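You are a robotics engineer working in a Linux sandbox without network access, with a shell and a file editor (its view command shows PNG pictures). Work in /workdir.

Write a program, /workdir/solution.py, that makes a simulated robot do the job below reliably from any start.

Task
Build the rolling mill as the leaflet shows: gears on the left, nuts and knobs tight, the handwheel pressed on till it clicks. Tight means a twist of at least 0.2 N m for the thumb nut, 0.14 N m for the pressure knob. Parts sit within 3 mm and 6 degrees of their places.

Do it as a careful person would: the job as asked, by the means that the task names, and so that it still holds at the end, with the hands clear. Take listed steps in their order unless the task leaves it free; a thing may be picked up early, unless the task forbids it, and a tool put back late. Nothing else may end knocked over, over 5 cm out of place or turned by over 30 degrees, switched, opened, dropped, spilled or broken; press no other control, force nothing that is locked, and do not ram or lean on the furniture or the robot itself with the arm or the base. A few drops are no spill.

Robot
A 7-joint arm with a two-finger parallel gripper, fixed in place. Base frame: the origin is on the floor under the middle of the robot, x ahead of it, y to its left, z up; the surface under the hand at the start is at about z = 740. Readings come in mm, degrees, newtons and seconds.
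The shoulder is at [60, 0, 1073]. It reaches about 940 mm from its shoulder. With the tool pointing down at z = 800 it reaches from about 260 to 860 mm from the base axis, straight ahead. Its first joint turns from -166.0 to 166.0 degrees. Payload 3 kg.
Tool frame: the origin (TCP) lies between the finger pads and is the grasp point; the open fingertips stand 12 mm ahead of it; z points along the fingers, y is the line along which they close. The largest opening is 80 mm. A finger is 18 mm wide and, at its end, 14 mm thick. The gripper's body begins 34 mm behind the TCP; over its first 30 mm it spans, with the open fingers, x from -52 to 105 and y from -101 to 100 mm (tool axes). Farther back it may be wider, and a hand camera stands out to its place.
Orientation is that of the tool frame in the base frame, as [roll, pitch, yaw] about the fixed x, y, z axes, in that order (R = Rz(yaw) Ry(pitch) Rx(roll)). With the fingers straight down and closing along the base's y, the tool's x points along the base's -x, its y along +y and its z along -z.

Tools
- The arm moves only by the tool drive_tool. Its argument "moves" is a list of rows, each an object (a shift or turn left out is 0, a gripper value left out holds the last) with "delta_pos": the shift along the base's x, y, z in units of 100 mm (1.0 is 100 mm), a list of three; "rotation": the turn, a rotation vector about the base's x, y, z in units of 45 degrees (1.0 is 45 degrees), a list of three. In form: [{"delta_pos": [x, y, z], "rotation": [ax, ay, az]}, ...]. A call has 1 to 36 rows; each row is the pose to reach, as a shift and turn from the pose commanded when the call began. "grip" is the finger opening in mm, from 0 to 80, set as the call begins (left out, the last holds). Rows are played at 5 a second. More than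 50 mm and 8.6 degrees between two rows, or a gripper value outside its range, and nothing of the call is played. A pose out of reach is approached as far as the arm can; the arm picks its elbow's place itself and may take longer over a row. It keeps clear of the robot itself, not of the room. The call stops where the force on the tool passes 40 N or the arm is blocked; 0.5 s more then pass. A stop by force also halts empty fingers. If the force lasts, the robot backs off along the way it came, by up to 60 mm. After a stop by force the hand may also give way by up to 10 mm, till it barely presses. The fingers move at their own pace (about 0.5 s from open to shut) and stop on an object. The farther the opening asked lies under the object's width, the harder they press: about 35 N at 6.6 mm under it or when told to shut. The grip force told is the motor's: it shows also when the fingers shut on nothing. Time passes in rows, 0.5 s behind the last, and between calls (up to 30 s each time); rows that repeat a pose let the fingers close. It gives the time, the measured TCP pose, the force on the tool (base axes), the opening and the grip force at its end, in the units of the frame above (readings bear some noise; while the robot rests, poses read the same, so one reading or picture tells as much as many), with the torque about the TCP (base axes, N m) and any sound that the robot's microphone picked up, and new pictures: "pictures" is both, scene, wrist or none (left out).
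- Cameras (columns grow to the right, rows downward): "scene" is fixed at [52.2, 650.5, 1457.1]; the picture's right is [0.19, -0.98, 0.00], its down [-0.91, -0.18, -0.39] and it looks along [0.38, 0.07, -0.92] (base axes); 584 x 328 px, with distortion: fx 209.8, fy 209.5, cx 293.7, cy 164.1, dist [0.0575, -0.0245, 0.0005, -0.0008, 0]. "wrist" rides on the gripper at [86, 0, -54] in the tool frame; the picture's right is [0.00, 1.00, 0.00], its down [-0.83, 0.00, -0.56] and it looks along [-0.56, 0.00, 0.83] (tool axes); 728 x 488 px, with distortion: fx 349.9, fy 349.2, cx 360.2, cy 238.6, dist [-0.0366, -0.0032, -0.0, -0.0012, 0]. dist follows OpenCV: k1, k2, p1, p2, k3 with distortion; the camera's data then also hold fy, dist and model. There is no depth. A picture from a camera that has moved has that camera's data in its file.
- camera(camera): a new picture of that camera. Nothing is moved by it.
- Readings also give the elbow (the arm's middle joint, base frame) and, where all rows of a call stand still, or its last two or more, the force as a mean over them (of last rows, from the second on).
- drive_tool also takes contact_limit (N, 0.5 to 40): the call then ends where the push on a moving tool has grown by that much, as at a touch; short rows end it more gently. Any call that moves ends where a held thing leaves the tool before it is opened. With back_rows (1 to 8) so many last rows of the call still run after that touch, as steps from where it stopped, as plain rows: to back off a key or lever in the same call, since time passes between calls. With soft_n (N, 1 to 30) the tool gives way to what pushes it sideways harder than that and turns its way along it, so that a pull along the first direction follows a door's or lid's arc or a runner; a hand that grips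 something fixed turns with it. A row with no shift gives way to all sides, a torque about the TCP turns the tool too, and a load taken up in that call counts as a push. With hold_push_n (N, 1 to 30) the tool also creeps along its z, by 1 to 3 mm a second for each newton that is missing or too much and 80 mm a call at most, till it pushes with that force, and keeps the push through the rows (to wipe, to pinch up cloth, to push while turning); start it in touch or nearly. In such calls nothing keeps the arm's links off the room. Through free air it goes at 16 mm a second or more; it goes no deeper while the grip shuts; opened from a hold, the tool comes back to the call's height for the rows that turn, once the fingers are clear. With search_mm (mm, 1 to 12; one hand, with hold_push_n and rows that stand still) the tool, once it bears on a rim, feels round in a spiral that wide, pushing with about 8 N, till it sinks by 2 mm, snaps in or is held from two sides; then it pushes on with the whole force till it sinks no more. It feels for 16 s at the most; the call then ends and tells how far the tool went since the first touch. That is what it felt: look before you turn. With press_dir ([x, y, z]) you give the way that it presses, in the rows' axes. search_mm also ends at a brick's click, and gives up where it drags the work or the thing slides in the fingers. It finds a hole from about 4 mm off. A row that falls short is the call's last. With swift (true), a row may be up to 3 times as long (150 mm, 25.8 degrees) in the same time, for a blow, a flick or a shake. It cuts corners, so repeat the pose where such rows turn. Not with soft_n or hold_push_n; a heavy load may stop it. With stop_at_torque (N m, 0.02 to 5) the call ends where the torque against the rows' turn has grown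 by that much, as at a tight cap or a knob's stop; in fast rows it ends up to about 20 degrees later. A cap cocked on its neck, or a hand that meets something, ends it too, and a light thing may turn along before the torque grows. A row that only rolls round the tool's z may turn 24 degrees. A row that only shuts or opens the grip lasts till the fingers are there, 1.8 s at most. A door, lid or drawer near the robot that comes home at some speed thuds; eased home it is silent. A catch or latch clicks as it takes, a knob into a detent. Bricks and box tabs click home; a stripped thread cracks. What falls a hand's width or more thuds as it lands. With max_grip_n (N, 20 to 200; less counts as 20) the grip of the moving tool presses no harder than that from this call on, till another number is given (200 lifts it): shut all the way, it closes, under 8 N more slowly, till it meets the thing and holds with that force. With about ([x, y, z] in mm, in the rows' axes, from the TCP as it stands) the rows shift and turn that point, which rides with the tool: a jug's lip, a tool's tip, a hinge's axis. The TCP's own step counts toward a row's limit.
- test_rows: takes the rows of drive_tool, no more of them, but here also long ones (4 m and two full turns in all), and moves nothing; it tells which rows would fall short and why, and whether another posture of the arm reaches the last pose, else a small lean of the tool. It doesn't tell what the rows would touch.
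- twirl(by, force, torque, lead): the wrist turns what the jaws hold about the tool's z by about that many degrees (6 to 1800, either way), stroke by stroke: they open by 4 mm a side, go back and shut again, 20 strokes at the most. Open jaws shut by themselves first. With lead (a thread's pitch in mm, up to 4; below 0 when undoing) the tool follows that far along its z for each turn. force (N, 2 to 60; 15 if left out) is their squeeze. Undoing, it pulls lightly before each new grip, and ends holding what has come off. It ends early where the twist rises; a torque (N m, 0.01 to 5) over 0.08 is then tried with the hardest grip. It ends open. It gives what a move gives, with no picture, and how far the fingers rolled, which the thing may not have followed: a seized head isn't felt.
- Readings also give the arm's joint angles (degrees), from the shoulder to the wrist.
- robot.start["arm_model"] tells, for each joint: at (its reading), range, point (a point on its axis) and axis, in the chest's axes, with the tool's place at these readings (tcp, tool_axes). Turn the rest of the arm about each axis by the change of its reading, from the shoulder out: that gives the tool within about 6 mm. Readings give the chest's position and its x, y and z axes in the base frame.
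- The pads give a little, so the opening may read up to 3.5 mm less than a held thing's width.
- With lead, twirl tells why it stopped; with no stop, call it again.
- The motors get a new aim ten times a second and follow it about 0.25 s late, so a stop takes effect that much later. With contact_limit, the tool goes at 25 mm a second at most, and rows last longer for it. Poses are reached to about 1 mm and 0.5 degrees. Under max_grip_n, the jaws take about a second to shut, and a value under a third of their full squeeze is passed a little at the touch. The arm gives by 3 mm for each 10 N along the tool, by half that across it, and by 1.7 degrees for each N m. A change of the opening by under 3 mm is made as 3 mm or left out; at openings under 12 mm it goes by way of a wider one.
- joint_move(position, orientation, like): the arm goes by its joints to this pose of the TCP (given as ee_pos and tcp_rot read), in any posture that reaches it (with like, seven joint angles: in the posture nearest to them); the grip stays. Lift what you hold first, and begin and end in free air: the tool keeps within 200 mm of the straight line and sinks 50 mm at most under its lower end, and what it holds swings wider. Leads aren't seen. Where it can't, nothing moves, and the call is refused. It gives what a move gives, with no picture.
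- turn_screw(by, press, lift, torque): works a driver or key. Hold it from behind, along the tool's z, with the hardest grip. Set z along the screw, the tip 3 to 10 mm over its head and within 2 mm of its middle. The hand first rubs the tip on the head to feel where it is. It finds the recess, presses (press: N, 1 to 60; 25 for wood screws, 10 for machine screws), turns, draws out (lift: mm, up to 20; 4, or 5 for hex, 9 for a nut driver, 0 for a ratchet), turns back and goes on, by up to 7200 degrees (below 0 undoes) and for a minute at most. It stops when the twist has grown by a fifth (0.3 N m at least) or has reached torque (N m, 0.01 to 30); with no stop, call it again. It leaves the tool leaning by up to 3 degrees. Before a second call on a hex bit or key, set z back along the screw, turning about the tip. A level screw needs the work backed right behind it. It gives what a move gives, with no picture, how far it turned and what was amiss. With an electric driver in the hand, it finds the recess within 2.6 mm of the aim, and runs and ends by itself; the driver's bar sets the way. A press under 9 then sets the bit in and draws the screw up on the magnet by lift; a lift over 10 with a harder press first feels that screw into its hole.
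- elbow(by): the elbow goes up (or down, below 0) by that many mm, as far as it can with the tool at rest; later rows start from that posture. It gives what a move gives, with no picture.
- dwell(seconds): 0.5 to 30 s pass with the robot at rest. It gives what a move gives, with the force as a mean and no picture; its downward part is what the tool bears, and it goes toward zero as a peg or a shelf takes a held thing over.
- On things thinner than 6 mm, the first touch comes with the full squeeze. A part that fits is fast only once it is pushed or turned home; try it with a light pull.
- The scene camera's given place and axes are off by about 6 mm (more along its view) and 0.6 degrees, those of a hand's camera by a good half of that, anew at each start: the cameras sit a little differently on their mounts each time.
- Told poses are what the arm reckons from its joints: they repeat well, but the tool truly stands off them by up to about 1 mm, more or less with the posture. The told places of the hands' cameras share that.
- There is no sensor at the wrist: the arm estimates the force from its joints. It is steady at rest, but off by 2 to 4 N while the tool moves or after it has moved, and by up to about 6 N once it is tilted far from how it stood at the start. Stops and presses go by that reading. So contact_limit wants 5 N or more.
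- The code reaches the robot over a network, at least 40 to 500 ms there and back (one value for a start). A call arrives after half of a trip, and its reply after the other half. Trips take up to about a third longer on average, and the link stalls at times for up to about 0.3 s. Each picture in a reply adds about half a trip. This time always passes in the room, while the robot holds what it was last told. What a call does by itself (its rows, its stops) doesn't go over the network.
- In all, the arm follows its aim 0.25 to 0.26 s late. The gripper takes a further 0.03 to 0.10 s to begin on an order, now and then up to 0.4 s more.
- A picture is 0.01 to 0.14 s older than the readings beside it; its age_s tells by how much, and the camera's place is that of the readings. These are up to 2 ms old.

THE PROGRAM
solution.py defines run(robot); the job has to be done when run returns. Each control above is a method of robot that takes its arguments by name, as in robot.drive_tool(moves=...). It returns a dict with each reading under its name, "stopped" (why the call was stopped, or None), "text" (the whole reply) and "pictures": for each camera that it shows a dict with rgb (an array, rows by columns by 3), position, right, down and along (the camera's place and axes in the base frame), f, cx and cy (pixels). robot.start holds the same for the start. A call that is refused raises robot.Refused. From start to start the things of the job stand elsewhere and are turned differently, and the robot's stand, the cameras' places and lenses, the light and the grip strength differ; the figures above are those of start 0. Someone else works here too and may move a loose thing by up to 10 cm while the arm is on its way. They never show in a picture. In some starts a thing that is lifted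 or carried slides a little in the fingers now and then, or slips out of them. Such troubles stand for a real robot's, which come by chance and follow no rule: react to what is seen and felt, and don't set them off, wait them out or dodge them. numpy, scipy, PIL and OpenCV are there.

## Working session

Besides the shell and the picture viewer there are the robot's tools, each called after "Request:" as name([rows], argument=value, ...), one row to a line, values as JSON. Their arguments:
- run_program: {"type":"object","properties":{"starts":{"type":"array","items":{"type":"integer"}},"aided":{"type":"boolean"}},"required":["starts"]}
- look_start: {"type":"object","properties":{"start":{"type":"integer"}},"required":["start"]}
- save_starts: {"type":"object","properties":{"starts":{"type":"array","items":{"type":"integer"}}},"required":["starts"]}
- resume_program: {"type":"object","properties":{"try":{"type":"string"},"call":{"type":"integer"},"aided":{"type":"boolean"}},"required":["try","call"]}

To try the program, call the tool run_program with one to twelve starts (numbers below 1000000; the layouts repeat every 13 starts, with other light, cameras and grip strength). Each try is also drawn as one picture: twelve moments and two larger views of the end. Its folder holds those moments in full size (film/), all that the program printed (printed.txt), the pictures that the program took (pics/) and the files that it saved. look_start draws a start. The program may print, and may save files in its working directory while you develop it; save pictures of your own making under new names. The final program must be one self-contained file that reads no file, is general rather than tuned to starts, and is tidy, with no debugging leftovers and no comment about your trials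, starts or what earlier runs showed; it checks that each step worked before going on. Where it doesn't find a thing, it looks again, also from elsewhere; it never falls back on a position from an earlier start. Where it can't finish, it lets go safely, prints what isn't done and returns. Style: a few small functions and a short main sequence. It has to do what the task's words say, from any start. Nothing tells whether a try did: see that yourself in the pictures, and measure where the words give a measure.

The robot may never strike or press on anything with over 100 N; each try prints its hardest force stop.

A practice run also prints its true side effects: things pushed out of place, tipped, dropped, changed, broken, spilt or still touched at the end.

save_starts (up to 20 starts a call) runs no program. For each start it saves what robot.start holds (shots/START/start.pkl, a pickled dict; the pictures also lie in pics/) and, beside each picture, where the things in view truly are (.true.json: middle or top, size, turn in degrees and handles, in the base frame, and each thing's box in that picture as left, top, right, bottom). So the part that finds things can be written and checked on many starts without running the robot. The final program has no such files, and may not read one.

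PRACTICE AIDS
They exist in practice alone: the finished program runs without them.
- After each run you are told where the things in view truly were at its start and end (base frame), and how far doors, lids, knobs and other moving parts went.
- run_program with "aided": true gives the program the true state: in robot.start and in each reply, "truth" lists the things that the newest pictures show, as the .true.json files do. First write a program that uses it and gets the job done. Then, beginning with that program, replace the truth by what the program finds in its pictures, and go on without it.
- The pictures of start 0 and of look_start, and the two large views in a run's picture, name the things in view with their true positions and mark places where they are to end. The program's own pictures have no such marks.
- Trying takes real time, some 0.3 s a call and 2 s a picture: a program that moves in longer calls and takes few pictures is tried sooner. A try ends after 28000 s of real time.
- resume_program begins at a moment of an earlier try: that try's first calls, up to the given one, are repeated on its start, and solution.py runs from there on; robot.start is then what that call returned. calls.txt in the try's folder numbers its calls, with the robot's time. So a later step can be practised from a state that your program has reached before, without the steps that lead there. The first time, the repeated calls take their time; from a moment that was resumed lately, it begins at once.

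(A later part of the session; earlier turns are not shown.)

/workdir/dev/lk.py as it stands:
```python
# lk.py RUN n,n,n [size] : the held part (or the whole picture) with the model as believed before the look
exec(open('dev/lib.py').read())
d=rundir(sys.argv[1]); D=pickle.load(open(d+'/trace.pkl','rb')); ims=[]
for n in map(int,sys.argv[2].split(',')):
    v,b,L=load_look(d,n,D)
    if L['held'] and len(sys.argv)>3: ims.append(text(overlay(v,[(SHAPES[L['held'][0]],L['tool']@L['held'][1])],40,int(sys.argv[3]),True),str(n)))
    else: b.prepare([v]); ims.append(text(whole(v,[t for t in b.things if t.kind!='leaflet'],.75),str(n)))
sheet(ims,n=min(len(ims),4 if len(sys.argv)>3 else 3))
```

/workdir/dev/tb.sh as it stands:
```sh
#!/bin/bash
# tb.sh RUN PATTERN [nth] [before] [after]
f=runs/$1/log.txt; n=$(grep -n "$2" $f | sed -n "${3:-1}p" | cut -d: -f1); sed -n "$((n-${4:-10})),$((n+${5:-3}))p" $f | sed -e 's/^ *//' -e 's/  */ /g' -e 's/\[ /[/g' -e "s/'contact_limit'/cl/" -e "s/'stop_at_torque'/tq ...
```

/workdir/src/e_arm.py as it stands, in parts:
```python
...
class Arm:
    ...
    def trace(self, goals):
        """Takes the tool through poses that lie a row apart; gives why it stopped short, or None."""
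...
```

Request:
run_program(starts=[40,41,42,43,44,45,46,47,48,49,50,51], aided=true)

```text
start 40: the program ran to its end; ended at 1870 s after 945 calls; force stops 2, the hardest at 51 N; side effects: none; picture: runs/032_start40/film.png
truly, at the start (base frame, mm): short bearing middle [53.0, 701.0, 749.0], turned 70.0 degrees; tall bearing middle [150.0, 595.0, 756.0], turned -148.0 degrees; black bearing middle [396.0, 743.0, 754.0], turned -68.0 degrees; short bearing middle [554.0, 315.0, 749.0], turned 151.0 degrees; tall bearing middle [460.0, 349.0, 756.0], turned 38.0 degrees; black bearing middle [493.0, 207.0, 754.0], turned 112.0 degrees; grooved roller middle [154.0, 771.0, 764.0], turned 39.0 degrees; plain roller middle [217.0, 812.0, 764.0], turned -138.0 degrees; mill bridge middle [536.0, 573.0, 756.0], turned 48.0 degrees; thumb nut middle [199.0, 524.0, 747.0], turned -148.0 degrees; pressure knob middle [681.0, 284.0, 752.0], turned -40.0 degrees; thumb nut middle [245.0, 591.0, 747.0], turned 14.0 degrees; pressure knob middle [727.0, 554.0, 752.0], turned -3.0 degrees; red handwheel middle [445.0, 483.0, 758.0], turned -46.0 degrees
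truly, at the end (base frame, mm): black bearing middle [397.0, 564.0, 831.0], turned -46.0 degrees; plain roller middle [368.0, 594.0, 817.0], turned -135.0 degrees; mill bridge middle [365.0, 598.0, 862.0], turned 135.0 degrees; thumb nut middle [312.0, 612.0, 865.0], turned -40.0 degrees; pressure knob middle [332.0, 631.0, 872.0], turned 174.0 degrees; thumb nut middle [416.0, 583.0, 865.0], turned -92.0 degrees; pressure knob middle [398.0, 564.0, 871.0], turned -42.0 degrees; red handwheel middle [423.0, 538.0, 816.0], turned -135.0 degrees; leaflet middle [553.0, 829.0, 873.0], turned -43.0 degrees
Trying again: the grooved roller did not go into its place.
The rolling mill is built.
calls 945 pics 93 cpu 87 t 1870

start 41: the program ran to its end; ended at 1966 s after 838 calls; force stops 1, the hardest at 62 N; side effects: none; picture: runs/032_start41/film.png
truly, at the start (base frame, mm): short bearing middle [194.0, 452.0, 749.0], turned -64.0 degrees; tall bearing middle [79.0, 657.0, 756.0], turned 87.0 degrees; black bearing middle [-29.0, 723.0, 754.0], turned -103.0 degrees; short bearing middle [136.0, 487.0, 749.0], turned -24.0 degrees; tall bearing middle [256.0, 276.0, 756.0], turned -129.0 degrees; black bearing middle [403.0, 269.0, 754.0], turned 143.0 degrees; grooved roller middle [151.0, 702.0, 764.0], turned 54.0 degrees; plain roller middle [201.0, 758.0, 764.0], turned -123.0 degrees; mill bridge middle [445.0, 501.0, 756.0], turned 94.0 degrees; thumb nut middle [80.0, 524.0, 747.0], turned -63.0 degrees; pressure knob middle [462.0, 355.0, 770.0], turned -47.0 degrees; thumb nut middle [295.0, 407.0, 747.0], turned -38.0 degrees; pressure knob middle [509.0, 291.0, 752.0], turned -116.0 degrees; red handwheel middle [346.0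, 338.0, 758.0], turned -144.0 degrees
truly, at the end (base frame, mm): black bearing middle [292.0, 529.0, 831.0], turned 135.0 degrees; plain roller middle [262.0, 559.0, 817.0], turned 45.0 degrees; mill bridge middle [258.0, 563.0, 862.0], turned 135.0 degrees; thumb nut middle [206.0, 577.0, 865.0], turned 50.0 degrees; pressure knob middle [292.0, 530.0, 871.0], turned -140.0 degrees; thumb nut middle [310.0, 547.0, 865.0], turned 88.0 degrees; pressure knob middle [225.0, 597.0, 871.0], turned 122.0 degrees; red handwheel middle [317.0, 503.0, 816.0], turned 45.0 degrees; screw holder middle [488.0, 379.0, 748.0], turned -47.0 degrees; leaflet middle [508.0, 748.0, 873.0], turned -49.0 degrees; roller rest middle [176.0, 729.0, 746.0], turned -33.0 degrees
Trying again: the tall bearing is no longer where it was.
The rolling mill is built.
calls 838 pics 85 cpu 79 t 1965

start 42: the program ran to its end; ended at 1844 s after 1000 calls; force stops 2, the hardest at 43 N; side effects: none; picture: runs/032_start42/film.png
truly, at the start (base frame, mm): short bearing middle [153.0, 597.0, 749.0], turned -169.0 degrees; tall bearing middle [27.0, 700.0, 756.0], turned 53.0 degrees; black bearing middle [82.0, 630.0, 754.0], turned 126.0 degrees; short bearing middle [638.0, 559.0, 749.0], turned -154.0 degrees; tall bearing middle [439.0, 308.0, 756.0], turned 69.0 degrees; black bearing middle [521.0, 497.0, 754.0], turned 97.0 degrees; grooved roller middle [101.0, 765.0, 764.0], turned 26.0 degrees; plain roller middle [171.0, 791.0, 764.0], turned -151.0 degrees; mill bridge middle [469.0, 556.0, 756.0], turned 41.0 degrees; thumb nut middle [107.0, 477.0, 747.0], turned -84.0 degrees; pressure knob middle [548.0, 318.0, 752.0], turned -54.0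 degrees; thumb nut middle [203.0, 572.0, 747.0], turned -138.0 degrees; pressure knob middle [610.0, 490.0, 770.0], turned -49.0 degrees; red handwheel middle [347.0, 402.0, 758.0], turned -30.0 degrees; screw holder middle [583.0, 467.0, 748.0], turned -49.0 degrees
truly, at the end (base frame, mm): black bearing middle [327.0, 565.0, 831.0], turned -45.0 degrees; grooved roller middle [289.0, 603.0, 784.0], turned 46.0 degrees; plain roller middle [297.0, 594.0, 817.0], turned -136.0 degrees; mill bridge middle [293.0, 599.0, 862.0], turned 135.0 degrees; thumb nut middle [345.0, 583.0, 865.0], turned 14.0 degrees; pressure knob middle [260.0, 632.0, 871.0], turned 101.0 degrees; thumb nut middle [241.0, 612.0, 865.0], turned -47.0 degrees; pressure knob middle [327.0, 565.0, 871.0], turned 105.0 degrees; red handwheel middle [352.0, 539.0, 816.0], turned -135.0 degrees; screw holder middle [583.0, 467.0, 748.0], turned -49.0 degrees; leaflet middle [504.0, 787.0, 873.0], turned -46.0 degrees; roller rest middle [136.0, 778.0, 746.0], turned -61.0 degrees
Trying again: the thumb nut slipped out of the fingers.
Trying again: the thumb nut slipped out of the fingers.
The rolling mill is built.
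calls 1000 pics 109 cpu 101 t 1844

start 43: the program ran to its end; ended at 1537 s after 802 calls; force stops 1, the hardest at 40 N; side effects: none; picture: runs/032_start43/film.png
truly, at the start (base frame, mm): short bearing middle [145.0, 645.0, 749.0], turned -139.0 degrees; tall bearing middle [60.0, 630.0, 756.0], turned 72.0 degrees; black bearing middle [469.0, 662.0, 754.0], turned 144.0 degrees; short bearing middle [681.0, 378.0, 749.0], turned -136.0 degrees; tall bearing middle [372.0, 445.0, 756.0], turned -179.0 degrees; black bearing middle [394.0, 275.0, 754.0], turned -6.0 degrees; grooved roller middle [171.0, 747.0, 764.0], turned 55.0 degrees; plain roller middle [220.0, 805.0, 764.0], turned -122.0 degrees; mill bridge middle [542.0, 558.0, 756.0], turned -42.0 degrees; thumb nut middle [196.0, 596.0, 747.0], turned 5.0 degrees; pressure knob middle [612.0, 469.0, 752.0], turned 55.0 degrees; thumb nut middle [234.0, 638.0, 747.0], turned -136.0 degrees; pressure knob middle [578.0, 367.0, 770.0], turned -16.0 degrees; red handwheel middle [441.0, 397.0, 758.0], turned -43.0 degrees
truly, at the end (base frame, mm): black bearing middle [397.0, 564.0, 831.0], turned -46.0 degrees; plain roller middle [368.0, 594.0, 817.0], turned -136.0 degrees; mill bridge middle [364.0, 599.0, 862.0], turned -45.0 degrees; thumb nut middle [312.0, 612.0, 865.0], turned 91.0 degrees; pressure knob middle [330.0, 632.0, 871.0], turned 6.0 degrees; thumb nut middle [416.0, 583.0, 865.0], turned -36.0 degrees; pressure knob middle [397.0, 565.0, 871.0], turned 145.0 degrees; red handwheel middle [422.0, 538.0, 816.0], turned -135.0 degrees; leaflet middle [630.0, 728.0, 873.0], turned -43.0 degrees; roller rest middle [195.0, 776.0, 746.0], turned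 -31.0 degrees
The rolling mill is built.
calls 802 pics 80 cpu 75 t 1537

start 44: the program ran to its end; ended at 2011 s after 898 calls; force stops 0; side effects: none; picture: runs/032_start44/film.png
truly, at the start (base frame, mm): short bearing middle [8.0, 572.0, 749.0], turned -85.0 degrees; tall bearing middle [174.0, 474.0, 756.0], turned -116.0 degrees; black bearing middle [327.0, 653.0, 754.0], turned 65.0 degrees; short bearing middle [420.0, 634.0, 749.0], turned 79.0 degrees; tall bearing middle [289.0, 330.0, 756.0], turned 65.0 degrees; black bearing middle [233.0, 443.0, 754.0], turned -26.0 degrees; grooved roller middle [125.0, 747.0, 764.0], turned 52.0 degrees; plain roller middle [176.0, 802.0, 764.0], turned -124.0 degrees; mill bridge middle [467.0, 508.0, 756.0], turned -68.0 degrees; thumb nut middle [68.0, 551.0, 747.0], turned 107.0 degrees; pressure knob middle [431.0, 200.0, 752.0], turned 32.0 degrees; thumb nut middle [38.0, 486.0, 747.0], turned -57.0 degrees; pressure knob middle [450.0, 300.0, 770.0], turned -35.0 degrees; red handwheel middle [347.0, 405.0, 758.0], turned -25.0 degrees; screw holder middle [430.0, 272.0, 748.0], turned -35.0 degrees
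truly, at the end (base frame, mm): plain roller middle [262.0, 559.0, 817.0], turned -134.0 degrees; mill bridge middle [259.0, 563.0, 862.0], turned -45.0 degrees; thumb nut middle [310.0, 547.0, 865.0], turned -164.0 degrees; pressure knob middle [225.0, 596.0, 871.0], turned -25.0 degrees; thumb nut middle [206.0, 577.0, 865.0], turned 38.0 degrees; pressure knob middle [292.0, 529.0, 872.0], turned -6.0 degrees; red handwheel middle [317.0, 504.0, 817.0], turned -135.0 degrees; leaflet middle [472.0, 775.0, 873.0], turned -44.0 degrees; roller rest middle [150.0, 774.0, 746.0], turned -34.0 degrees
The rolling mill is built.
calls 898 pics 89 cpu 88 t 2010

start 45: the program ran to its end; ended at 1814 s after 964 calls; force stops 1, the hardest at 42 N; side effects: none; picture: runs/032_start45/film.png
truly, at the start (base frame, mm): short bearing middle [327.0, 665.0, 749.0], turned -119.0 degrees; tall bearing middle [286.0, 755.0, 756.0], turned -136.0 degrees; black bearing middle [-77.0, 796.0, 754.0], turned 149.0 degrees; short bearing middle [424.0, 244.0, 749.0], turned 126.0 degrees; tall bearing middle [370.0, 607.0, 756.0], turned 83.0 degrees; black bearing middle [572.0, 402.0, 754.0], turned -141.0 degrees; grooved roller middle [46.0, 769.0, 764.0], turned 35.0 degrees; plain roller middle [111.0, 807.0, 764.0], turned -142.0 degrees; mill bridge middle [436.0, 526.0, 756.0], turned 45.0 degrees; thumb nut middle [24.0, 580.0, 747.0], turned 27.0 degrees; pressure knob middle [473.0, 335.0, 752.0], turned -173.0 degrees; thumb nut middle [214.0, 430.0, 747.0], turned 117.0 degrees; pressure knob middle [577.0, 560.0, 752.0], turned 108.0 degrees; red handwheel middle [332.0, 404.0, 758.0], turned -63.0 degrees
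truly, at the end (base frame, mm): plain roller middle [226.0, 594.0, 817.0], turned -135.0 degrees; mill bridge middle [224.0, 598.0, 862.0], turned 135.0 degrees; thumb nut middle [170.0, 612.0, 865.0], turned 133.0 degrees; pressure knob middle [190.0, 631.0, 871.0], turned 124.0 degrees; thumb nut middle [275.0, 583.0, 865.0], turned -127.0 degrees; pressure knob middle [257.0, 564.0, 871.0], turned -64.0 degrees; red handwheel middle [281.0, 539.0, 817.0], turned -135.0 degrees; leaflet middle [433.0, 817.0, 873.0], turned -45.0 degrees; roller rest middle [78.0, 788.0, 746.0], turned -51.0 degrees
Trying again: the tall bearing is no longer where it was.
The rolling mill is built.
calls 964 pics 100 cpu 90 t 1814

start 46: the program ran to its end; ended at 5 s after 2 calls; force stops 0; side effects: none; picture: runs/032_start46/film.png
truly, at the start (base frame, mm): short bearing middle [4.0, 583.0, 749.0], turned 66.0 degrees; tall bearing middle [92.0, 638.0, 756.0], turned -35.0 degrees; black bearing middle [356.0, 629.0, 754.0], turned -76.0 degrees; short bearing middle [238.0, 388.0, 749.0], turned -116.0 degrees; tall bearing middle [225.0, 474.0, 756.0], turned 49.0 degrees; black bearing middle [290.0, 249.0, 754.0], turned -127.0 degrees; grooved roller middle [141.0, 731.0, 764.0], turned 29.0 degrees; plain roller middle [210.0, 761.0, 764.0], turned -148.0 degrees; mill bridge middle [434.0, 536.0, 756.0], turned -77.0 degrees; thumb nut middle [84.0, 496.0, 747.0], turned -107.0 degrees; pressure knob middle [355.0, 191.0, 752.0], turned -98.0 degrees; thumb nut middle [114.0, 453.0, 747.0], turned 135.0 degrees; pressure knob middle [469.0, 393.0, 752.0], turned 117.0 degrees; red handwheel middle [320.0, 432.0, 758.0], turned -65.0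 degrees
truly, at the end (base frame, mm): short bearing middle [4.0, 583.0, 749.0], turned 66.0 degrees; tall bearing middle [92.0, 638.0, 756.0], turned -35.0 degrees; black bearing middle [356.0, 629.0, 754.0], turned -76.0 degrees; short bearing middle [238.0, 388.0, 749.0], turned -116.0 degrees; tall bearing middle [225.0, 474.0, 756.0], turned 49.0 degrees; black bearing middle [290.0, 249.0, 754.0], turned -127.0 degrees; grooved roller middle [141.0, 731.0, 764.0], turned 29.0 degrees; plain roller middle [210.0, 761.0, 764.0], turned -148.0 degrees; mill bridge middle [434.0, 536.0, 756.0], turned -77.0 degrees; thumb nut middle [84.0, 496.0, 747.0], turned -107.0 degrees; pressure knob middle [355.0, 191.0, 752.0], turned -98.0 degrees; thumb nut middle [114.0, 453.0, 747.0], turned 135.0 degrees; pressure knob middle [469.0, 393.0, 752.0], turned 117.0 degrees; red handwheel middle [320.0, 432.0, 758.0], turned -65.0 degrees
Stopped: row 1 steps farther than a row can; nothing moved. Not mounted: short bearing, short bearing, grooved roller, tall bearing, tall bearing, plain roller, black bearing, black bearing, bridge, thumb nut, thumb nut, pressure knob, pressure knob, handwheel.
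calls 2 pics 0 cpu 0 t 5

start 47: the program ran to its end; ended at 1702 s after 908 calls; force stops 1, the hardest at 44 N; side effects: none; picture: runs/032_start47/film.png
truly, at the start (base frame, mm): short bearing middle [508.0, 543.0, 749.0], turned 71.0 degrees; tall bearing middle [694.0, 259.0, 756.0], turned -115.0 degrees; black bearing middle [385.0, 397.0, 754.0], turned -129.0 degrees; short bearing middle [393.0, 78.0, 749.0], turned -81.0 degrees; tall bearing middle [728.0, 161.0, 756.0], turned -103.0 degrees; black bearing middle [450.0, -65.0, 754.0], turned 174.0 degrees; grooved roller middle [621.0, 413.0, 764.0], turned -16.0 degrees; plain roller middle [691.0, 385.0, 764.0], turned 167.0 degrees; mill bridge middle [687.0, -59.0, 756.0], turned -175.0 degrees; thumb nut middle [514.0, 284.0, 747.0], turned -120.0 degrees; pressure knob middle [553.0, -97.0, 752.0], turned -128.0 degrees; thumb nut middle [479.0, 158.0, 747.0], turned -71.0 degrees; pressure knob middle [714.0, -252.0, 752.0], turned -37.0 degrees; red handwheel middle [530.0, 6.0, 758.0], turned -80.0 degrees; roller rest middle [656.0, 399.0, 746.0], turned -103.0 degrees
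truly, at the end (base frame, mm): black bearing middle [580.0, 118.0, 831.0], turned 90.0 degrees; mill bridge middle [581.0, 165.0, 862.0], turned -90.0 degrees; thumb nut middle [553.0, 212.0, 865.0], turned -30.0 degrees; pressure knob middle [581.0, 118.0, 871.0], turned 72.0 degrees; thumb nut middle [606.0, 118.0, 865.0], turned 83.0 degrees; pressure knob middle [581.0, 212.0, 871.0], turned 73.0 degrees; red handwheel middle [580.0, 82.0, 817.0], turned 180.0 degrees; screw holder middle [621.0, -141.0, 748.0], turned -91.0 degrees; leaflet middle [897.0, 259.0, 873.0], turned -90.0 degrees; roller rest middle [657.0, 399.0, 746.0], turned -103.0 degrees
Trying again: the tall bearing is no longer where it was.
The rolling mill is built.
calls 908 pics 91 cpu 80 t 1702

start 48: the program ran to its end; ended at 2120 s after 897 calls; force stops 0; side effects: none; picture: runs/032_start48/film.png
truly, at the start (base frame, mm): short bearing middle [446.0, 419.0, 749.0], turned 161.0 degrees; tall bearing middle [726.0, 301.0, 756.0], turned 178.0 degrees; black bearing middle [490.0, 516.0, 754.0], turned -174.0 degrees; short bearing middle [383.0, 358.0, 749.0], turned -124.0 degrees; tall bearing middle [478.0, 342.0, 756.0], turned -31.0 degrees; black bearing middle [426.0, -28.0, 754.0], turned -96.0 degrees; grooved roller middle [602.0, 540.0, 764.0], turned -3.0 degrees; plain roller middle [676.0, 529.0, 764.0], turned 180.0 degrees; mill bridge middle [682.0, 105.0, 756.0], turned -175.0 degrees; thumb nut middle [393.0, 455.0, 747.0], turned -155.0 degrees; pressure knob middle [559.0, 32.0, 759.0], turned 72.0 degrees; thumb nut middle [440.0, 210.0, 747.0], turned 69.0 degrees; pressure knob middle [613.0, -44.0, 770.0], turned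 -118.0 degrees; red handwheel middle [533.0, 140.0, 758.0], turned -116.0 degrees
truly, at the end (base frame, mm): tall bearing middle [580.0, 268.0, 801.0], turned 90.0 degrees; black bearing middle [580.0, 268.0, 831.0], turned 90.0 degrees; tall bearing middle [580.0, 363.0, 800.0], turned -90.0 degrees; black bearing middle [580.0, 363.0, 831.0], turned -90.0 degrees; grooved roller middle [580.0, 321.0, 784.0], turned 0.0 degrees; plain roller middle [580.0, 310.0, 817.0], turned -180.0 degrees; mill bridge middle [581.0, 315.0, 862.0], turned -90.0 degrees; thumb nut middle [553.0, 362.0, 865.0], turned -60.0 degrees; pressure knob middle [581.0, 362.0, 871.0], turned -130.0 degrees; thumb nut middle [606.0, 268.0, 865.0], turned -175.0 degrees; pressure knob middle [581.0, 268.0, 871.0], turned 40.0 degrees; red handwheel middle [580.0, 232.0, 817.0], turned 180.0 degrees; screw holder middle [580.0, -28.0, 748.0], turned -118.0 degrees; leaflet middle [895.0, 366.0, 873.0], turned -92.0 degrees; roller rest middle [639.0, 535.0, 746.0], turned -90.0 degrees
Trying again: the tall bearing is no longer where it was.
The rolling mill is built.
calls 897 pics 88 cpu 82 t 2120

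start 49: the program ran to its end; ended at 591 s after 350 calls; force stops 0; side effects: none; picture: runs/032_start49/film.png
truly, at the start (base frame, mm): short bearing middle [546.0, 627.0, 749.0], turned 111.0 degrees; tall bearing middle [375.0, 229.0, 756.0], turned 6.0 degrees; black bearing middle [707.0, 482.0, 754.0], turned 0.0 degrees; short bearing middle [683.0, 194.0, 749.0], turned -52.0 degrees; tall bearing middle [738.0, 320.0, 756.0], turned 46.0 degrees; black bearing middle [789.0, -31.0, 754.0], turned 89.0 degrees; grooved roller middle [523.0, 435.0, 764.0], turned 28.0 degrees; plain roller middle [592.0, 464.0, 764.0], turned -149.0 degrees; mill bridge middle [625.0, 105.0, 756.0], turned -5.0 degrees; thumb nut middle [391.0, 312.0, 747.0], turned -63.0 degrees; pressure knob middle [419.0, -92.0, 752.0], turned 177.0 degrees; thumb nut middle [474.0, 304.0, 747.0], turned -19.0 degrees; pressure knob middle [702.0, -130.0, 752.0], turned -86.0 degrees; red handwheel middle [429.0, 105.0, 758.0], turned -34.0 degrees
truly, at the end (base frame, mm): short bearing middle [580.0, 313.0, 775.0], turned -90.0 degrees; tall bearing middle [581.0, 312.0, 800.0], turned -90.0 degrees; black bearing middle [707.0, 482.0, 754.0], turned 0.0 degrees; black bearing middle [789.0, -31.0, 754.0], turned 89.0 degrees; grooved roller middle [580.0, 271.0, 784.0], turned 0.0 degrees; plain roller middle [592.0, 464.0, 764.0], turned -150.0 degrees; thumb nut middle [391.0, 312.0, 747.0], turned -63.0 degrees; pressure knob middle [419.0, -92.0, 752.0], turned 177.0 degrees; thumb nut middle [474.0, 304.0, 747.0], turned -19.0 degrees; pressure knob middle [702.0, -130.0, 752.0], turned -86.0 degrees; red handwheel middle [429.0, 105.0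, 758.0], turned -34.0 degrees; roller rest middle [557.0, 450.0, 746.0], turned -58.0 degrees; leaflet middle [898.0, 226.0, 873.0], turned -89.0 degrees
Trying again: the fingers did not close on the plain roller.
Trying again: the fingers did not close on the plain roller.
Trying again: row 1 steps farther than a row can; nothing moved.
Trying again: row 1 steps farther than a row can; nothing moved.
Trying again: row 1 steps farther than a row can; nothing moved.
Trying again: row 1 steps farther than a row can; nothing moved.
Trying again: the fingers did not close on the plain roller.
Trying again: the fingers did not close on the plain roller.
Stopped: the plain roller could not be mounted. Not mounted: plain roller, black bearing, black bearing, bridge, thumb nut, thumb nut, pressure knob, pressure knob, handwheel.
calls 350 pics 60 cpu 56 t 591

start 50: the program ran to its end; ended at 1779 s after 931 calls; force stops 0; side effects: none; picture: runs/032_start50/film.png
truly, at the start (base frame, mm): short bearing middle [349.0, 407.0, 749.0], turned -80.0 degrees; tall bearing middle [408.0, 723.0, 756.0], turned -119.0 degrees; black bearing middle [370.0, 560.0, 754.0], turned 109.0 degrees; short bearing middle [387.0, 287.0, 749.0], turned -124.0 degrees; tall bearing middle [642.0, 381.0, 756.0], turned -59.0 degrees; black bearing middle [396.0, 226.0, 754.0], turned 160.0 degrees; grooved roller middle [512.0, 621.0, 764.0], turned -7.0 degrees; plain roller middle [585.0, 605.0, 764.0], turned 176.0 degrees; mill bridge middle [622.0, 224.0, 756.0], turned -91.0 degrees; thumb nut middle [425.0, 477.0, 747.0], turned 166.0 degrees; pressure knob middle [510.0, 16.0, 752.0], turned 163.0 degrees; thumb nut middle [434.0, 399.0, 747.0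], turned -109.0 degrees; pressure knob middle [752.0, 140.0, 752.0], turned 152.0 degrees; red handwheel middle [490.0, 214.0, 758.0], turned 94.0 degrees; roller rest middle [549.0, 613.0, 746.0], turned -94.0 degrees
truly, at the end (base frame, mm): black bearing middle [530.0, 368.0, 831.0], turned 90.0 degrees; black bearing middle [531.0, 463.0, 831.0], turned 90.0 degrees; grooved roller middle [530.0, 421.0, 784.0], turned -1.0 degrees; plain roller middle [530.0, 410.0, 817.0], turned -179.0 degrees; mill bridge middle [531.0, 416.0, 862.0], turned -90.0 degrees; thumb nut middle [504.0, 462.0, 865.0], turned 5.0 degrees; pressure knob middle [531.0, 463.0, 871.0], turned 75.0 degrees; thumb nut middle [557.0, 368.0, 865.0], turned 96.0 degrees; pressure knob middle [531.0, 368.0, 871.0], turned -110.0 degrees; red handwheel middle [531.0, 332.0, 817.0], turned 0.0 degrees; screw holder middle [570.0, 110.0, 748.0], turned -90.0 degrees; leaflet middle [822.0, 479.0, 873.0], turned -85.0 degrees; roller rest middle [549.0, 613.0, 746.0], turned -94.0 degrees
Trying again: the short bearing is no longer where it was.
The rolling mill is built.
calls 931 pics 103 cpu 96 t 1779

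start 51: the program ran to its end; ended at 64 s after 30 calls; force stops 0; side effects: none; picture: runs/032_start51/film.png
truly, at the start (base frame, mm): short bearing middle [647.0, 270.0, 749.0], turned 158.0 degrees; tall bearing middle [691.0, 187.0, 756.0], turned 56.0 degrees; black bearing middle [559.0, 369.0, 754.0], turned -90.0 degrees; short bearing middle [349.0, -161.0, 749.0], turned 108.0 degrees; tall bearing middle [350.0, -46.0, 756.0], turned -64.0 degrees; black bearing middle [707.0, 99.0, 754.0], turned -64.0 degrees; grooved roller middle [411.0, 376.0, 764.0], turned 1.0 degrees; plain roller middle [485.0, 369.0, 764.0], turned -176.0 degrees; mill bridge middle [609.0, 5.0, 756.0], turned -89.0 degrees; thumb nut middle [387.0, 134.0, 747.0], turned 126.0 degrees; pressure knob middle [520.0, -234.0, 752.0], turned -102.0 degrees; thumb nut middle [328.0, 163.0, 747.0], turned 57.0 degrees; pressure knob middle [714.0, -129.0, 752.0], turned 69.0 degrees; red handwheel middle [453.0, -39.0, 758.0], turned -89.0 degrees; screw holder middle [570.0, -140.0, 748.0], turned -90.0 degrees
truly, at the end (base frame, mm): short bearing middle [647.0, 270.0, 749.0], turned 158.0 degrees; tall bearing middle [691.0, 187.0, 756.0], turned 56.0 degrees; black bearing middle [559.0, 369.0, 754.0], turned -90.0 degrees; short bearing middle [349.0, -161.0, 749.0], turned 108.0 degrees; tall bearing middle [350.0, -46.0, 756.0], turned -64.0 degrees; black bearing middle [707.0, 99.0, 754.0], turned -64.0 degrees; grooved roller middle [411.0, 376.0, 764.0], turned 1.0 degrees; plain roller middle [485.0, 369.0, 764.0], turned -176.0 degrees; mill bridge middle [609.0, 5.0, 756.0], turned -89.0 degrees; thumb nut middle [387.0, 134.0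, 747.0], turned 126.0 degrees; pressure knob middle [520.0, -234.0, 752.0], turned -102.0 degrees; thumb nut middle [328.0, 163.0, 747.0], turned 57.0 degrees; pressure knob middle [714.0, -129.0, 752.0], turned 69.0 degrees; red handwheel middle [453.0, -39.0, 758.0], turned -89.0 degrees; roller rest middle [448.0, 373.0, 746.0], turned -86.0 degrees; leaflet middle [849.0, 188.0, 873.0], turned -91.0 degrees
Stopped: the camera could not be trued on the mill's base. Not mounted: short bearing, short bearing, grooved roller, tall bearing, tall bearing, plain roller, black bearing, black bearing, bridge, thumb nut, thumb nut, pressure knob, pressure knob, handwheel.
calls 30 pics 12 cpu 4 t 64
```

```bash
cd /workdir; cat runs/032_start46/log.txt | cut -c1-200; cat runs/032_start46/calls.txt | cut -c1-200; echo; cat runs/032_start51/log.txt | cut -c1-170; echo; grep -v '^ *\. ' runs/032_start49/log.txt | grep -n 'mount plain' -A28 | cut -c1-170
```

```text
> find_mill 
 . 1 5s d21  [ -96.   440.7 1140.2] t12 F [1.9 1.4 2.3] g 80.0 q15,-80,57,129,70,100,-31  
 . 2 5s d19  [ -96.   440.7 1140.2] t12 F [1.9 1.4 2.3] g 80.0 q15,-80,57,129,70,100,-31  
! find_mill row 1 steps farther than a row can; nothing moved
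> recover 
< recover  cpu0.0
1 4.9 s drive_tool

> find_mill 
 . 1 1s d2  [ 346.1 -211.6 1130.1] t0 F [ 0.6 -0.6 -1.2] g 80.0 q-30,-37,-6,144,-4,72,-33  
 . 2 6s d21  [ 420.9  209.1 1128.3] t18 F [-2.8 -0.9 -1.6] g 80.0 q27,-35,3,149,4,48,-112  
 . 3 10s d19  [ 105.5  517.9 1127.4] t34 F [-2.   0.6 -2. ] g 80.0 q78,-20,8,144,6,22,-184  
 . 4 pic 1
 . 5 13s d8  [ 358.6  424.6 1126.7] t34 F [-1.2  0.5 -2.4] g 80.0 q56,-20,-2,145,-1,21,-179  
 . 6 pic 2
 . 7 16s d8  [ 530.1  219.5 1126.9] t34 F [-2.1  1.1 -0.5] g 80.0 q37,-21,-12,145,-10,21,-173  
 . 8 pic 3
 . 9 18s d8  [ 577.1  -45.1 1126.9] t34 F [ 0.7  1.5 -2. ] g 80.0 q15,-22,-21,144,-17,23,-168  
 . 10 pic 4
< find_mill [536.2 173.9 740. ] cpu1.9
> true_camera 
 . 11 23s d12  [ 60.5  21.3 247.3] t3 F [-0.4 -0.5 -2.3] g 80.0 q18,-0,-5,132,-3,48,-94  
 . 12 pic 5
 . 13 28s d20  [-27.9 -57.5 247. ] t2 F [-1.1 -0.2 -2.7] g 80.0 q19,-7,6,140,3,48,48  
 . 14 pic 6
 . 15 34s d21  [-35.9  43.9 231.8] t9 F [-0.4 -0.5 -1. ] g 80.0 q14,13,8,115,-1,61,-93  
 . 16 37s d13  [-36.7 104.9 222.2] t14 F [-2.2 -0.5 -0.4] g 80.0 q5,27,18,96,-8,72,-175  
 . 17 pic 7
 . 18 40s d8  [ 49.2 100.2 222.9] t14 F [-1.1 -0.9 -0.7] g 80.0 q-1,20,12,106,4,65,-146  
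 . 19 pic 8
 . 20 45s d21  [  9.2  43.6 195.7] t6 F [-0.5 -0.2 -0.5] g 80.0 q18,12,-1,123,5,49,-2  
 . 21 49s d16  [-15.5   0.6 174.7] t0 F [-1.7 -1.5  0.5] g 80.0 q30,8,-8,134,2,38,110  
 . 22 pic 9
 . 23 52s d14  [  0.3 -15.  175.1] t0 F [-0.3 -0.8 -1.3] g 80.0 q22,5,-2,138,0,37,19  
 . 24 pic 10
 . 25 56s d14  [ 14.7   0.4 174.8] t0 F [-1.1  0.  -2.8] g 80.0 q15,6,3,137,-0,37,-72  
 . 26 pic 11
 . 27 60s d14  [ -0.   14.9 174.7] t0 F [-1.4  0.  -1.4] g 80.0 q14,9,6,133,-1,38,-161  
 . 28 pic 12
! true_camera the camera could not be trued on the mill's base
> recover 
 . 29 63s d3  [ -4.1  15.7 214.8] t0 F [-0.8  1.5 -3.6] g 80.0 q14,5,6,132,-0,44,-161  
< recover  cpu0.0
. 30 64s d3  [ -3.8  15.7 260. ] t0 F [ 0.7  0.3 -4.2] g 80.0 q13,0,6,129,0,50,-162  

127:> mount plain [ 0.  0. 77.] STEP 5 at call 259
128- > locate plain
129-  > review plain[-199.9   12.2   23.8] r0 err[-1.4  0.1 -0.2] tilt 0/90
130-  < review plain[-199.    11.3   23.8] r0 err[-0.5 -0.7 -0.2] tilt 0/90 cpu1.6
131-  > update 
132-  < update missing [] cpu0.1
133- < locate plain[-199.    11.3   23.8] r0 err[-0.5 -0.7 -0.2] tilt 0/90 cpu2.6
134- > take w31.8 open 51.8 skew 0 cost 0
135- ! take the fingers did not close on the plain roller
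136- > recover 
137- < recover  cpu0.0
138- > locate plain
139-  > review plain[-199.    11.3   23.8] r0 err[-0.6 -0.8 -0.2] tilt 0/90
140-  < review plain[-198.7   11.1   23.8] r0 err[-0.3 -0.9 -0.2] tilt 0/90 cpu1.7
141-  > update 
142-  < update missing [] cpu0.1
143- < locate plain[-198.7   11.1   23.8] r0 err[-0.3 -0.9 -0.2] tilt 0/90 cpu2.5
144- > take w31.8 open 51.8 skew 0 cost 0
145- ! take the fingers did not close on the plain roller
146- > recover 
147- < recover  cpu0.0
148- > locate plain
149- ! locate row 1 steps farther than a row can; nothing moved
150- > recover 
151- < recover  cpu0.0
152- > locate plain
153- ! locate row 1 steps farther than a row can; nothing moved
154- > recover 
155- < recover  cpu0.0
```

```bash
cd /workdir; dev/tb.sh 032_start49 'did not close' 1 9 12; export OMP_NUM_THREADS=1; python3 dev/lk.py 032_start51 1,2,3,4,5,6,7,8,9
```

```text
> take w31.8 open 51.8 skew 0 cost 0
. 269 513s d3 {'grip': 51.8} [-156.9 -0.7 143.6] t2 F [-1. 0. 1.3] g 51.8 q164,-85,-92,92,-84,90,36 
. 270 514s d13 [-157.3 -0.3 142.5] t2 F [-0.8 -0.2 1. ] g 51.8 q164,-85,-92,92,-84,90,35 
. 271 515s d11 [-156.6 0.2 140.8] t2 F [-0.6 0.2 0.7] g 51.8 q164,-86,-92,92,-84,90,34 
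. 272 pic 47
. 273 516s d11 [-156.9 1. 139. ] t2 F [-0.4 0.3 0.5] g 51.8 q164,-86,-92,92,-84,90,32 
. 274 516s d11 [-156.2 2.4 137.7] t1 F [-0.6 0.7 1. ] g 51.8 q164,-86,-92,92,-85,89,31 
. 275 519s d10 {cl: 9.0} [-156.8 2. 103. ] t1 F [0.8 0.2 0.2] g 51.8 q164,-92,-91,92,-91,90,31 
. 276 520s d3 {'grip': 0.0} [-156.8 2. 103. ] t1 F [0.8 0.1 0.1] g 0.0 q164,-92,-91,92,-91,90,31 
! take the fingers did not close on the plain roller
> recover 
. 277 522s d3 [-156.9 1.9 143.2] t1 F [0.4 -0.3 0.5] g 0.0 q164,-85,-92,92,-84,89,31 
< recover
> locate plain
. 278 523s d3 {'grip': 80.0} [-156.9 1.9 143.1] t1 F [0.4 -0.3 0.5] g 80.0 q164,-85,-92,92,-84,89,31 
. 279 524s d2 [-156.9 1.9 143.1] t1 F [0.4 -0.2 0.5] g 80.0 q164,-85,-92,92,-84,89,31 
. 280 525s d2 [-156.9 1.9 143.1] t1 F [0.1 -0.3 0.4] g 80.0 q164,-85,-92,92,-84,89,31 
. 281 pic 48
. 282 526s d20 [-155.8 5. 143.2] t1 F [0.6 -0.6 0.1] g 80.0 q164,-85,-92,91,-84,89,28 
. 283 527s d18 [-155.5 6.1 143.2] t1 F [0.4 0.2 1. ] g 80.0 q164,-85,-92,91,-84,89,26 
. 284 pic 49
> review plain[-199. 11.3 23.8] r0 err[-0.6 -0.8 -0.2] tilt 0/90
```

View /workdir/dev/a.png

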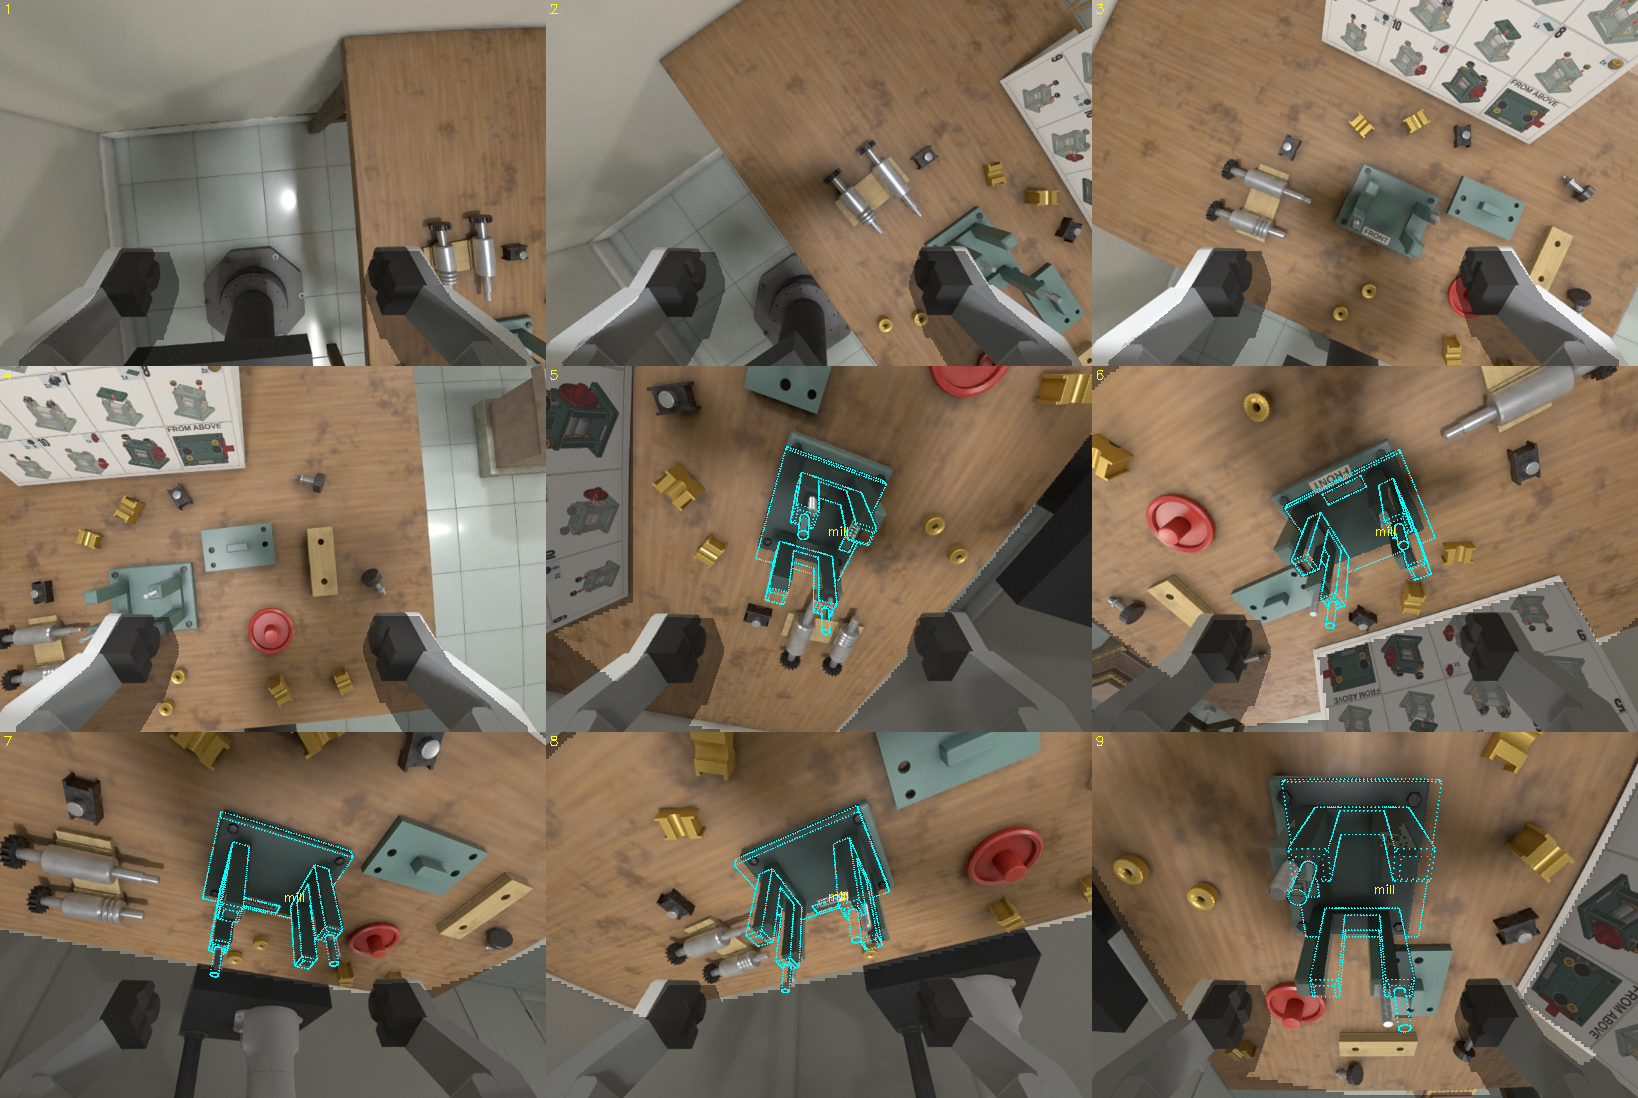

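```bash
cd /workdir; export OMP_NUM_THREADS=1; grep -n '^ *\. ' runs/032_start49/log.txt | sed -n '250,268p' | sed -e 's/  */ /g' | cut -c1-150; python3 - <<'EOF'
import pickle
D=pickle.load(open('runs/032_start46/trace.pkl','rb')); s=D['start']; print(s['ee_pos'],s['tcp_rot'],s['joint angles'],s['chest position'],s['arm_model']['range'])
EOF
grep -h '^ *\. ' runs/03[12]*/log.txt | grep -o 'q[-0-9,]*' | tr -d q | awk -F, '{a=$3<0?-$3:$3; h[int(a/15)*15]++; b=$5<0?-$5:$5; g[int(b/15)*15]++; m[int(($2+90)/15)*15-90]++} END{for(k in h)print "q3",k,h[k]; for(k in m)print "q2",k,m[k]}' | sort -k1,1 -k2,2n | tr '\n' ';'
```

```text
371: . 250 486s d3 [-45.3 0.8 115.3] t1 F [-0.9 -1. 0.8] g 33.9 q154,-52,-117,111,-57,56,65 
374: . 251 487s d3 {'grip': 0.0} [-45.4 0.7 115.3] t1 F [-1. -1. 0.9] g 0.0 q154,-52,-117,111,-57,56,65 
375: . 252 488s d3 [-45.3 0.7 170.1] t1 F [-0.9 -0.1 -0.9] g 0.0 q150,-48,-111,111,-52,61,63 
376: . 253 490s d2 [-47.7 0.6 170.1] t0 F [-0.5 0. -0.6] g 0.0 q151,-48,-111,110,-53,61,63 
377: . 254 491s d3 [-47.8 -0.7 115.8] t0 F [ 0.8 0.6 -0.6] g 0.0 q154,-52,-117,111,-57,57,66 
378: . 255 492s d2 [-47.5 0.6 116.9] t0 F [ 0.6 0.1 -0.6] g 0.0 q154,-52,-117,111,-58,56,66 
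379: . 256 493s d2 [-47.4 -0.5 115.8] t0 F [ 0.7 -0.2 -0.4] g 0.0 q154,-52,-117,111,-57,57,65 
380: . 257 498s d22 {'contact_limit': 35.0} [-48.3 0. 89.1] t0 F [-0.6 0. 3.3] g 0.0 q156,-55,-120,110,-60,55,66 row 22: touch; the commanded pose now
381: . 258 500s d9 {'contact_limit': 31.3} [-48.5 0.3 89.1] t0 F [-3.9 -2.3 7.5] g 0.0 q156,-55,-120,110,-60,55,66 row 8: touch; the commanded pose no
382: . 259 501s d3 [-48.4 0.5 89.8] t0 F [-0.4 0.6 0.6] g 0.0 q156,-55,-119,110,-60,55,66 
388: . 260 502s d3 [-48.2 0.5 120.7] t0 F [-0.4 0.3 -0.4] g 0.0 q154,-52,-116,110,-57,57,65 
389: . 261 504s d3 {'grip': 80.0} [-48.2 0.6 120.8] t0 F [-0.4 0.3 -0.4] g 80.0 q154,-52,-116,110,-57,57,65 
390: . 262 505s d2 [-48.4 0.2 139.7] t0 F [ 0.5 -1.1 0.2] g 80.0 q153,-51,-114,111,-56,59,65 
391: . 263 507s d7 [-157.6 -4.3 143.3] t2 F [ 0.3 -0.5 1.2] g 80.0 q164,-84,-92,92,-83,89,42 
392: . 264 508s d2 [-157.5 -4.3 143.4] t2 F [ 0.3 -0.5 1.3] g 80.0 q164,-84,-92,92,-83,89,42 
393: . 265 pic 45
394: . 266 509s d21 [-157.4 -2. 143.6] t2 F [-0.3 -0.4 0.6] g 80.0 q164,-84,-92,92,-83,89,38 
395: . 267 510s d19 [-156.8 -0.6 143.5] t2 F [-1. 0. 1.3] g 80.0 q164,-85,-92,92,-84,90,36 
396: . 268 pic 46
[-171.8, 372.8, 1146.4] [179.9, -0.1, -179.9] [63.2, -34.9, 48.1, 128.8, 25.9, 77.5, 99.5] [-0.1, -0.3, 1073.1] [[-164.0, 164.0], [-99.0, 99.0], [-164.0, 164.0], [6.0, 174.0], [-164.0, 164.0], [-33.0, 179.0], [-209.0, 119.0]]
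q2 -90 293;q2 -75 227;q2 -60 103;q2 -45 72;q2 -30 179;q2 -15 241;q2 0 1581;q2 15 4012;q2 30 5450;q2 45 1813;q2 60 876;q2 75 102;q3 0 4853;q3 15 3455;q3 30 2718;q3 45 1966;q3 60 1134;q3 75 140;q3 90 446;q3 105 162;q3 120 56;q3 135 19;
```

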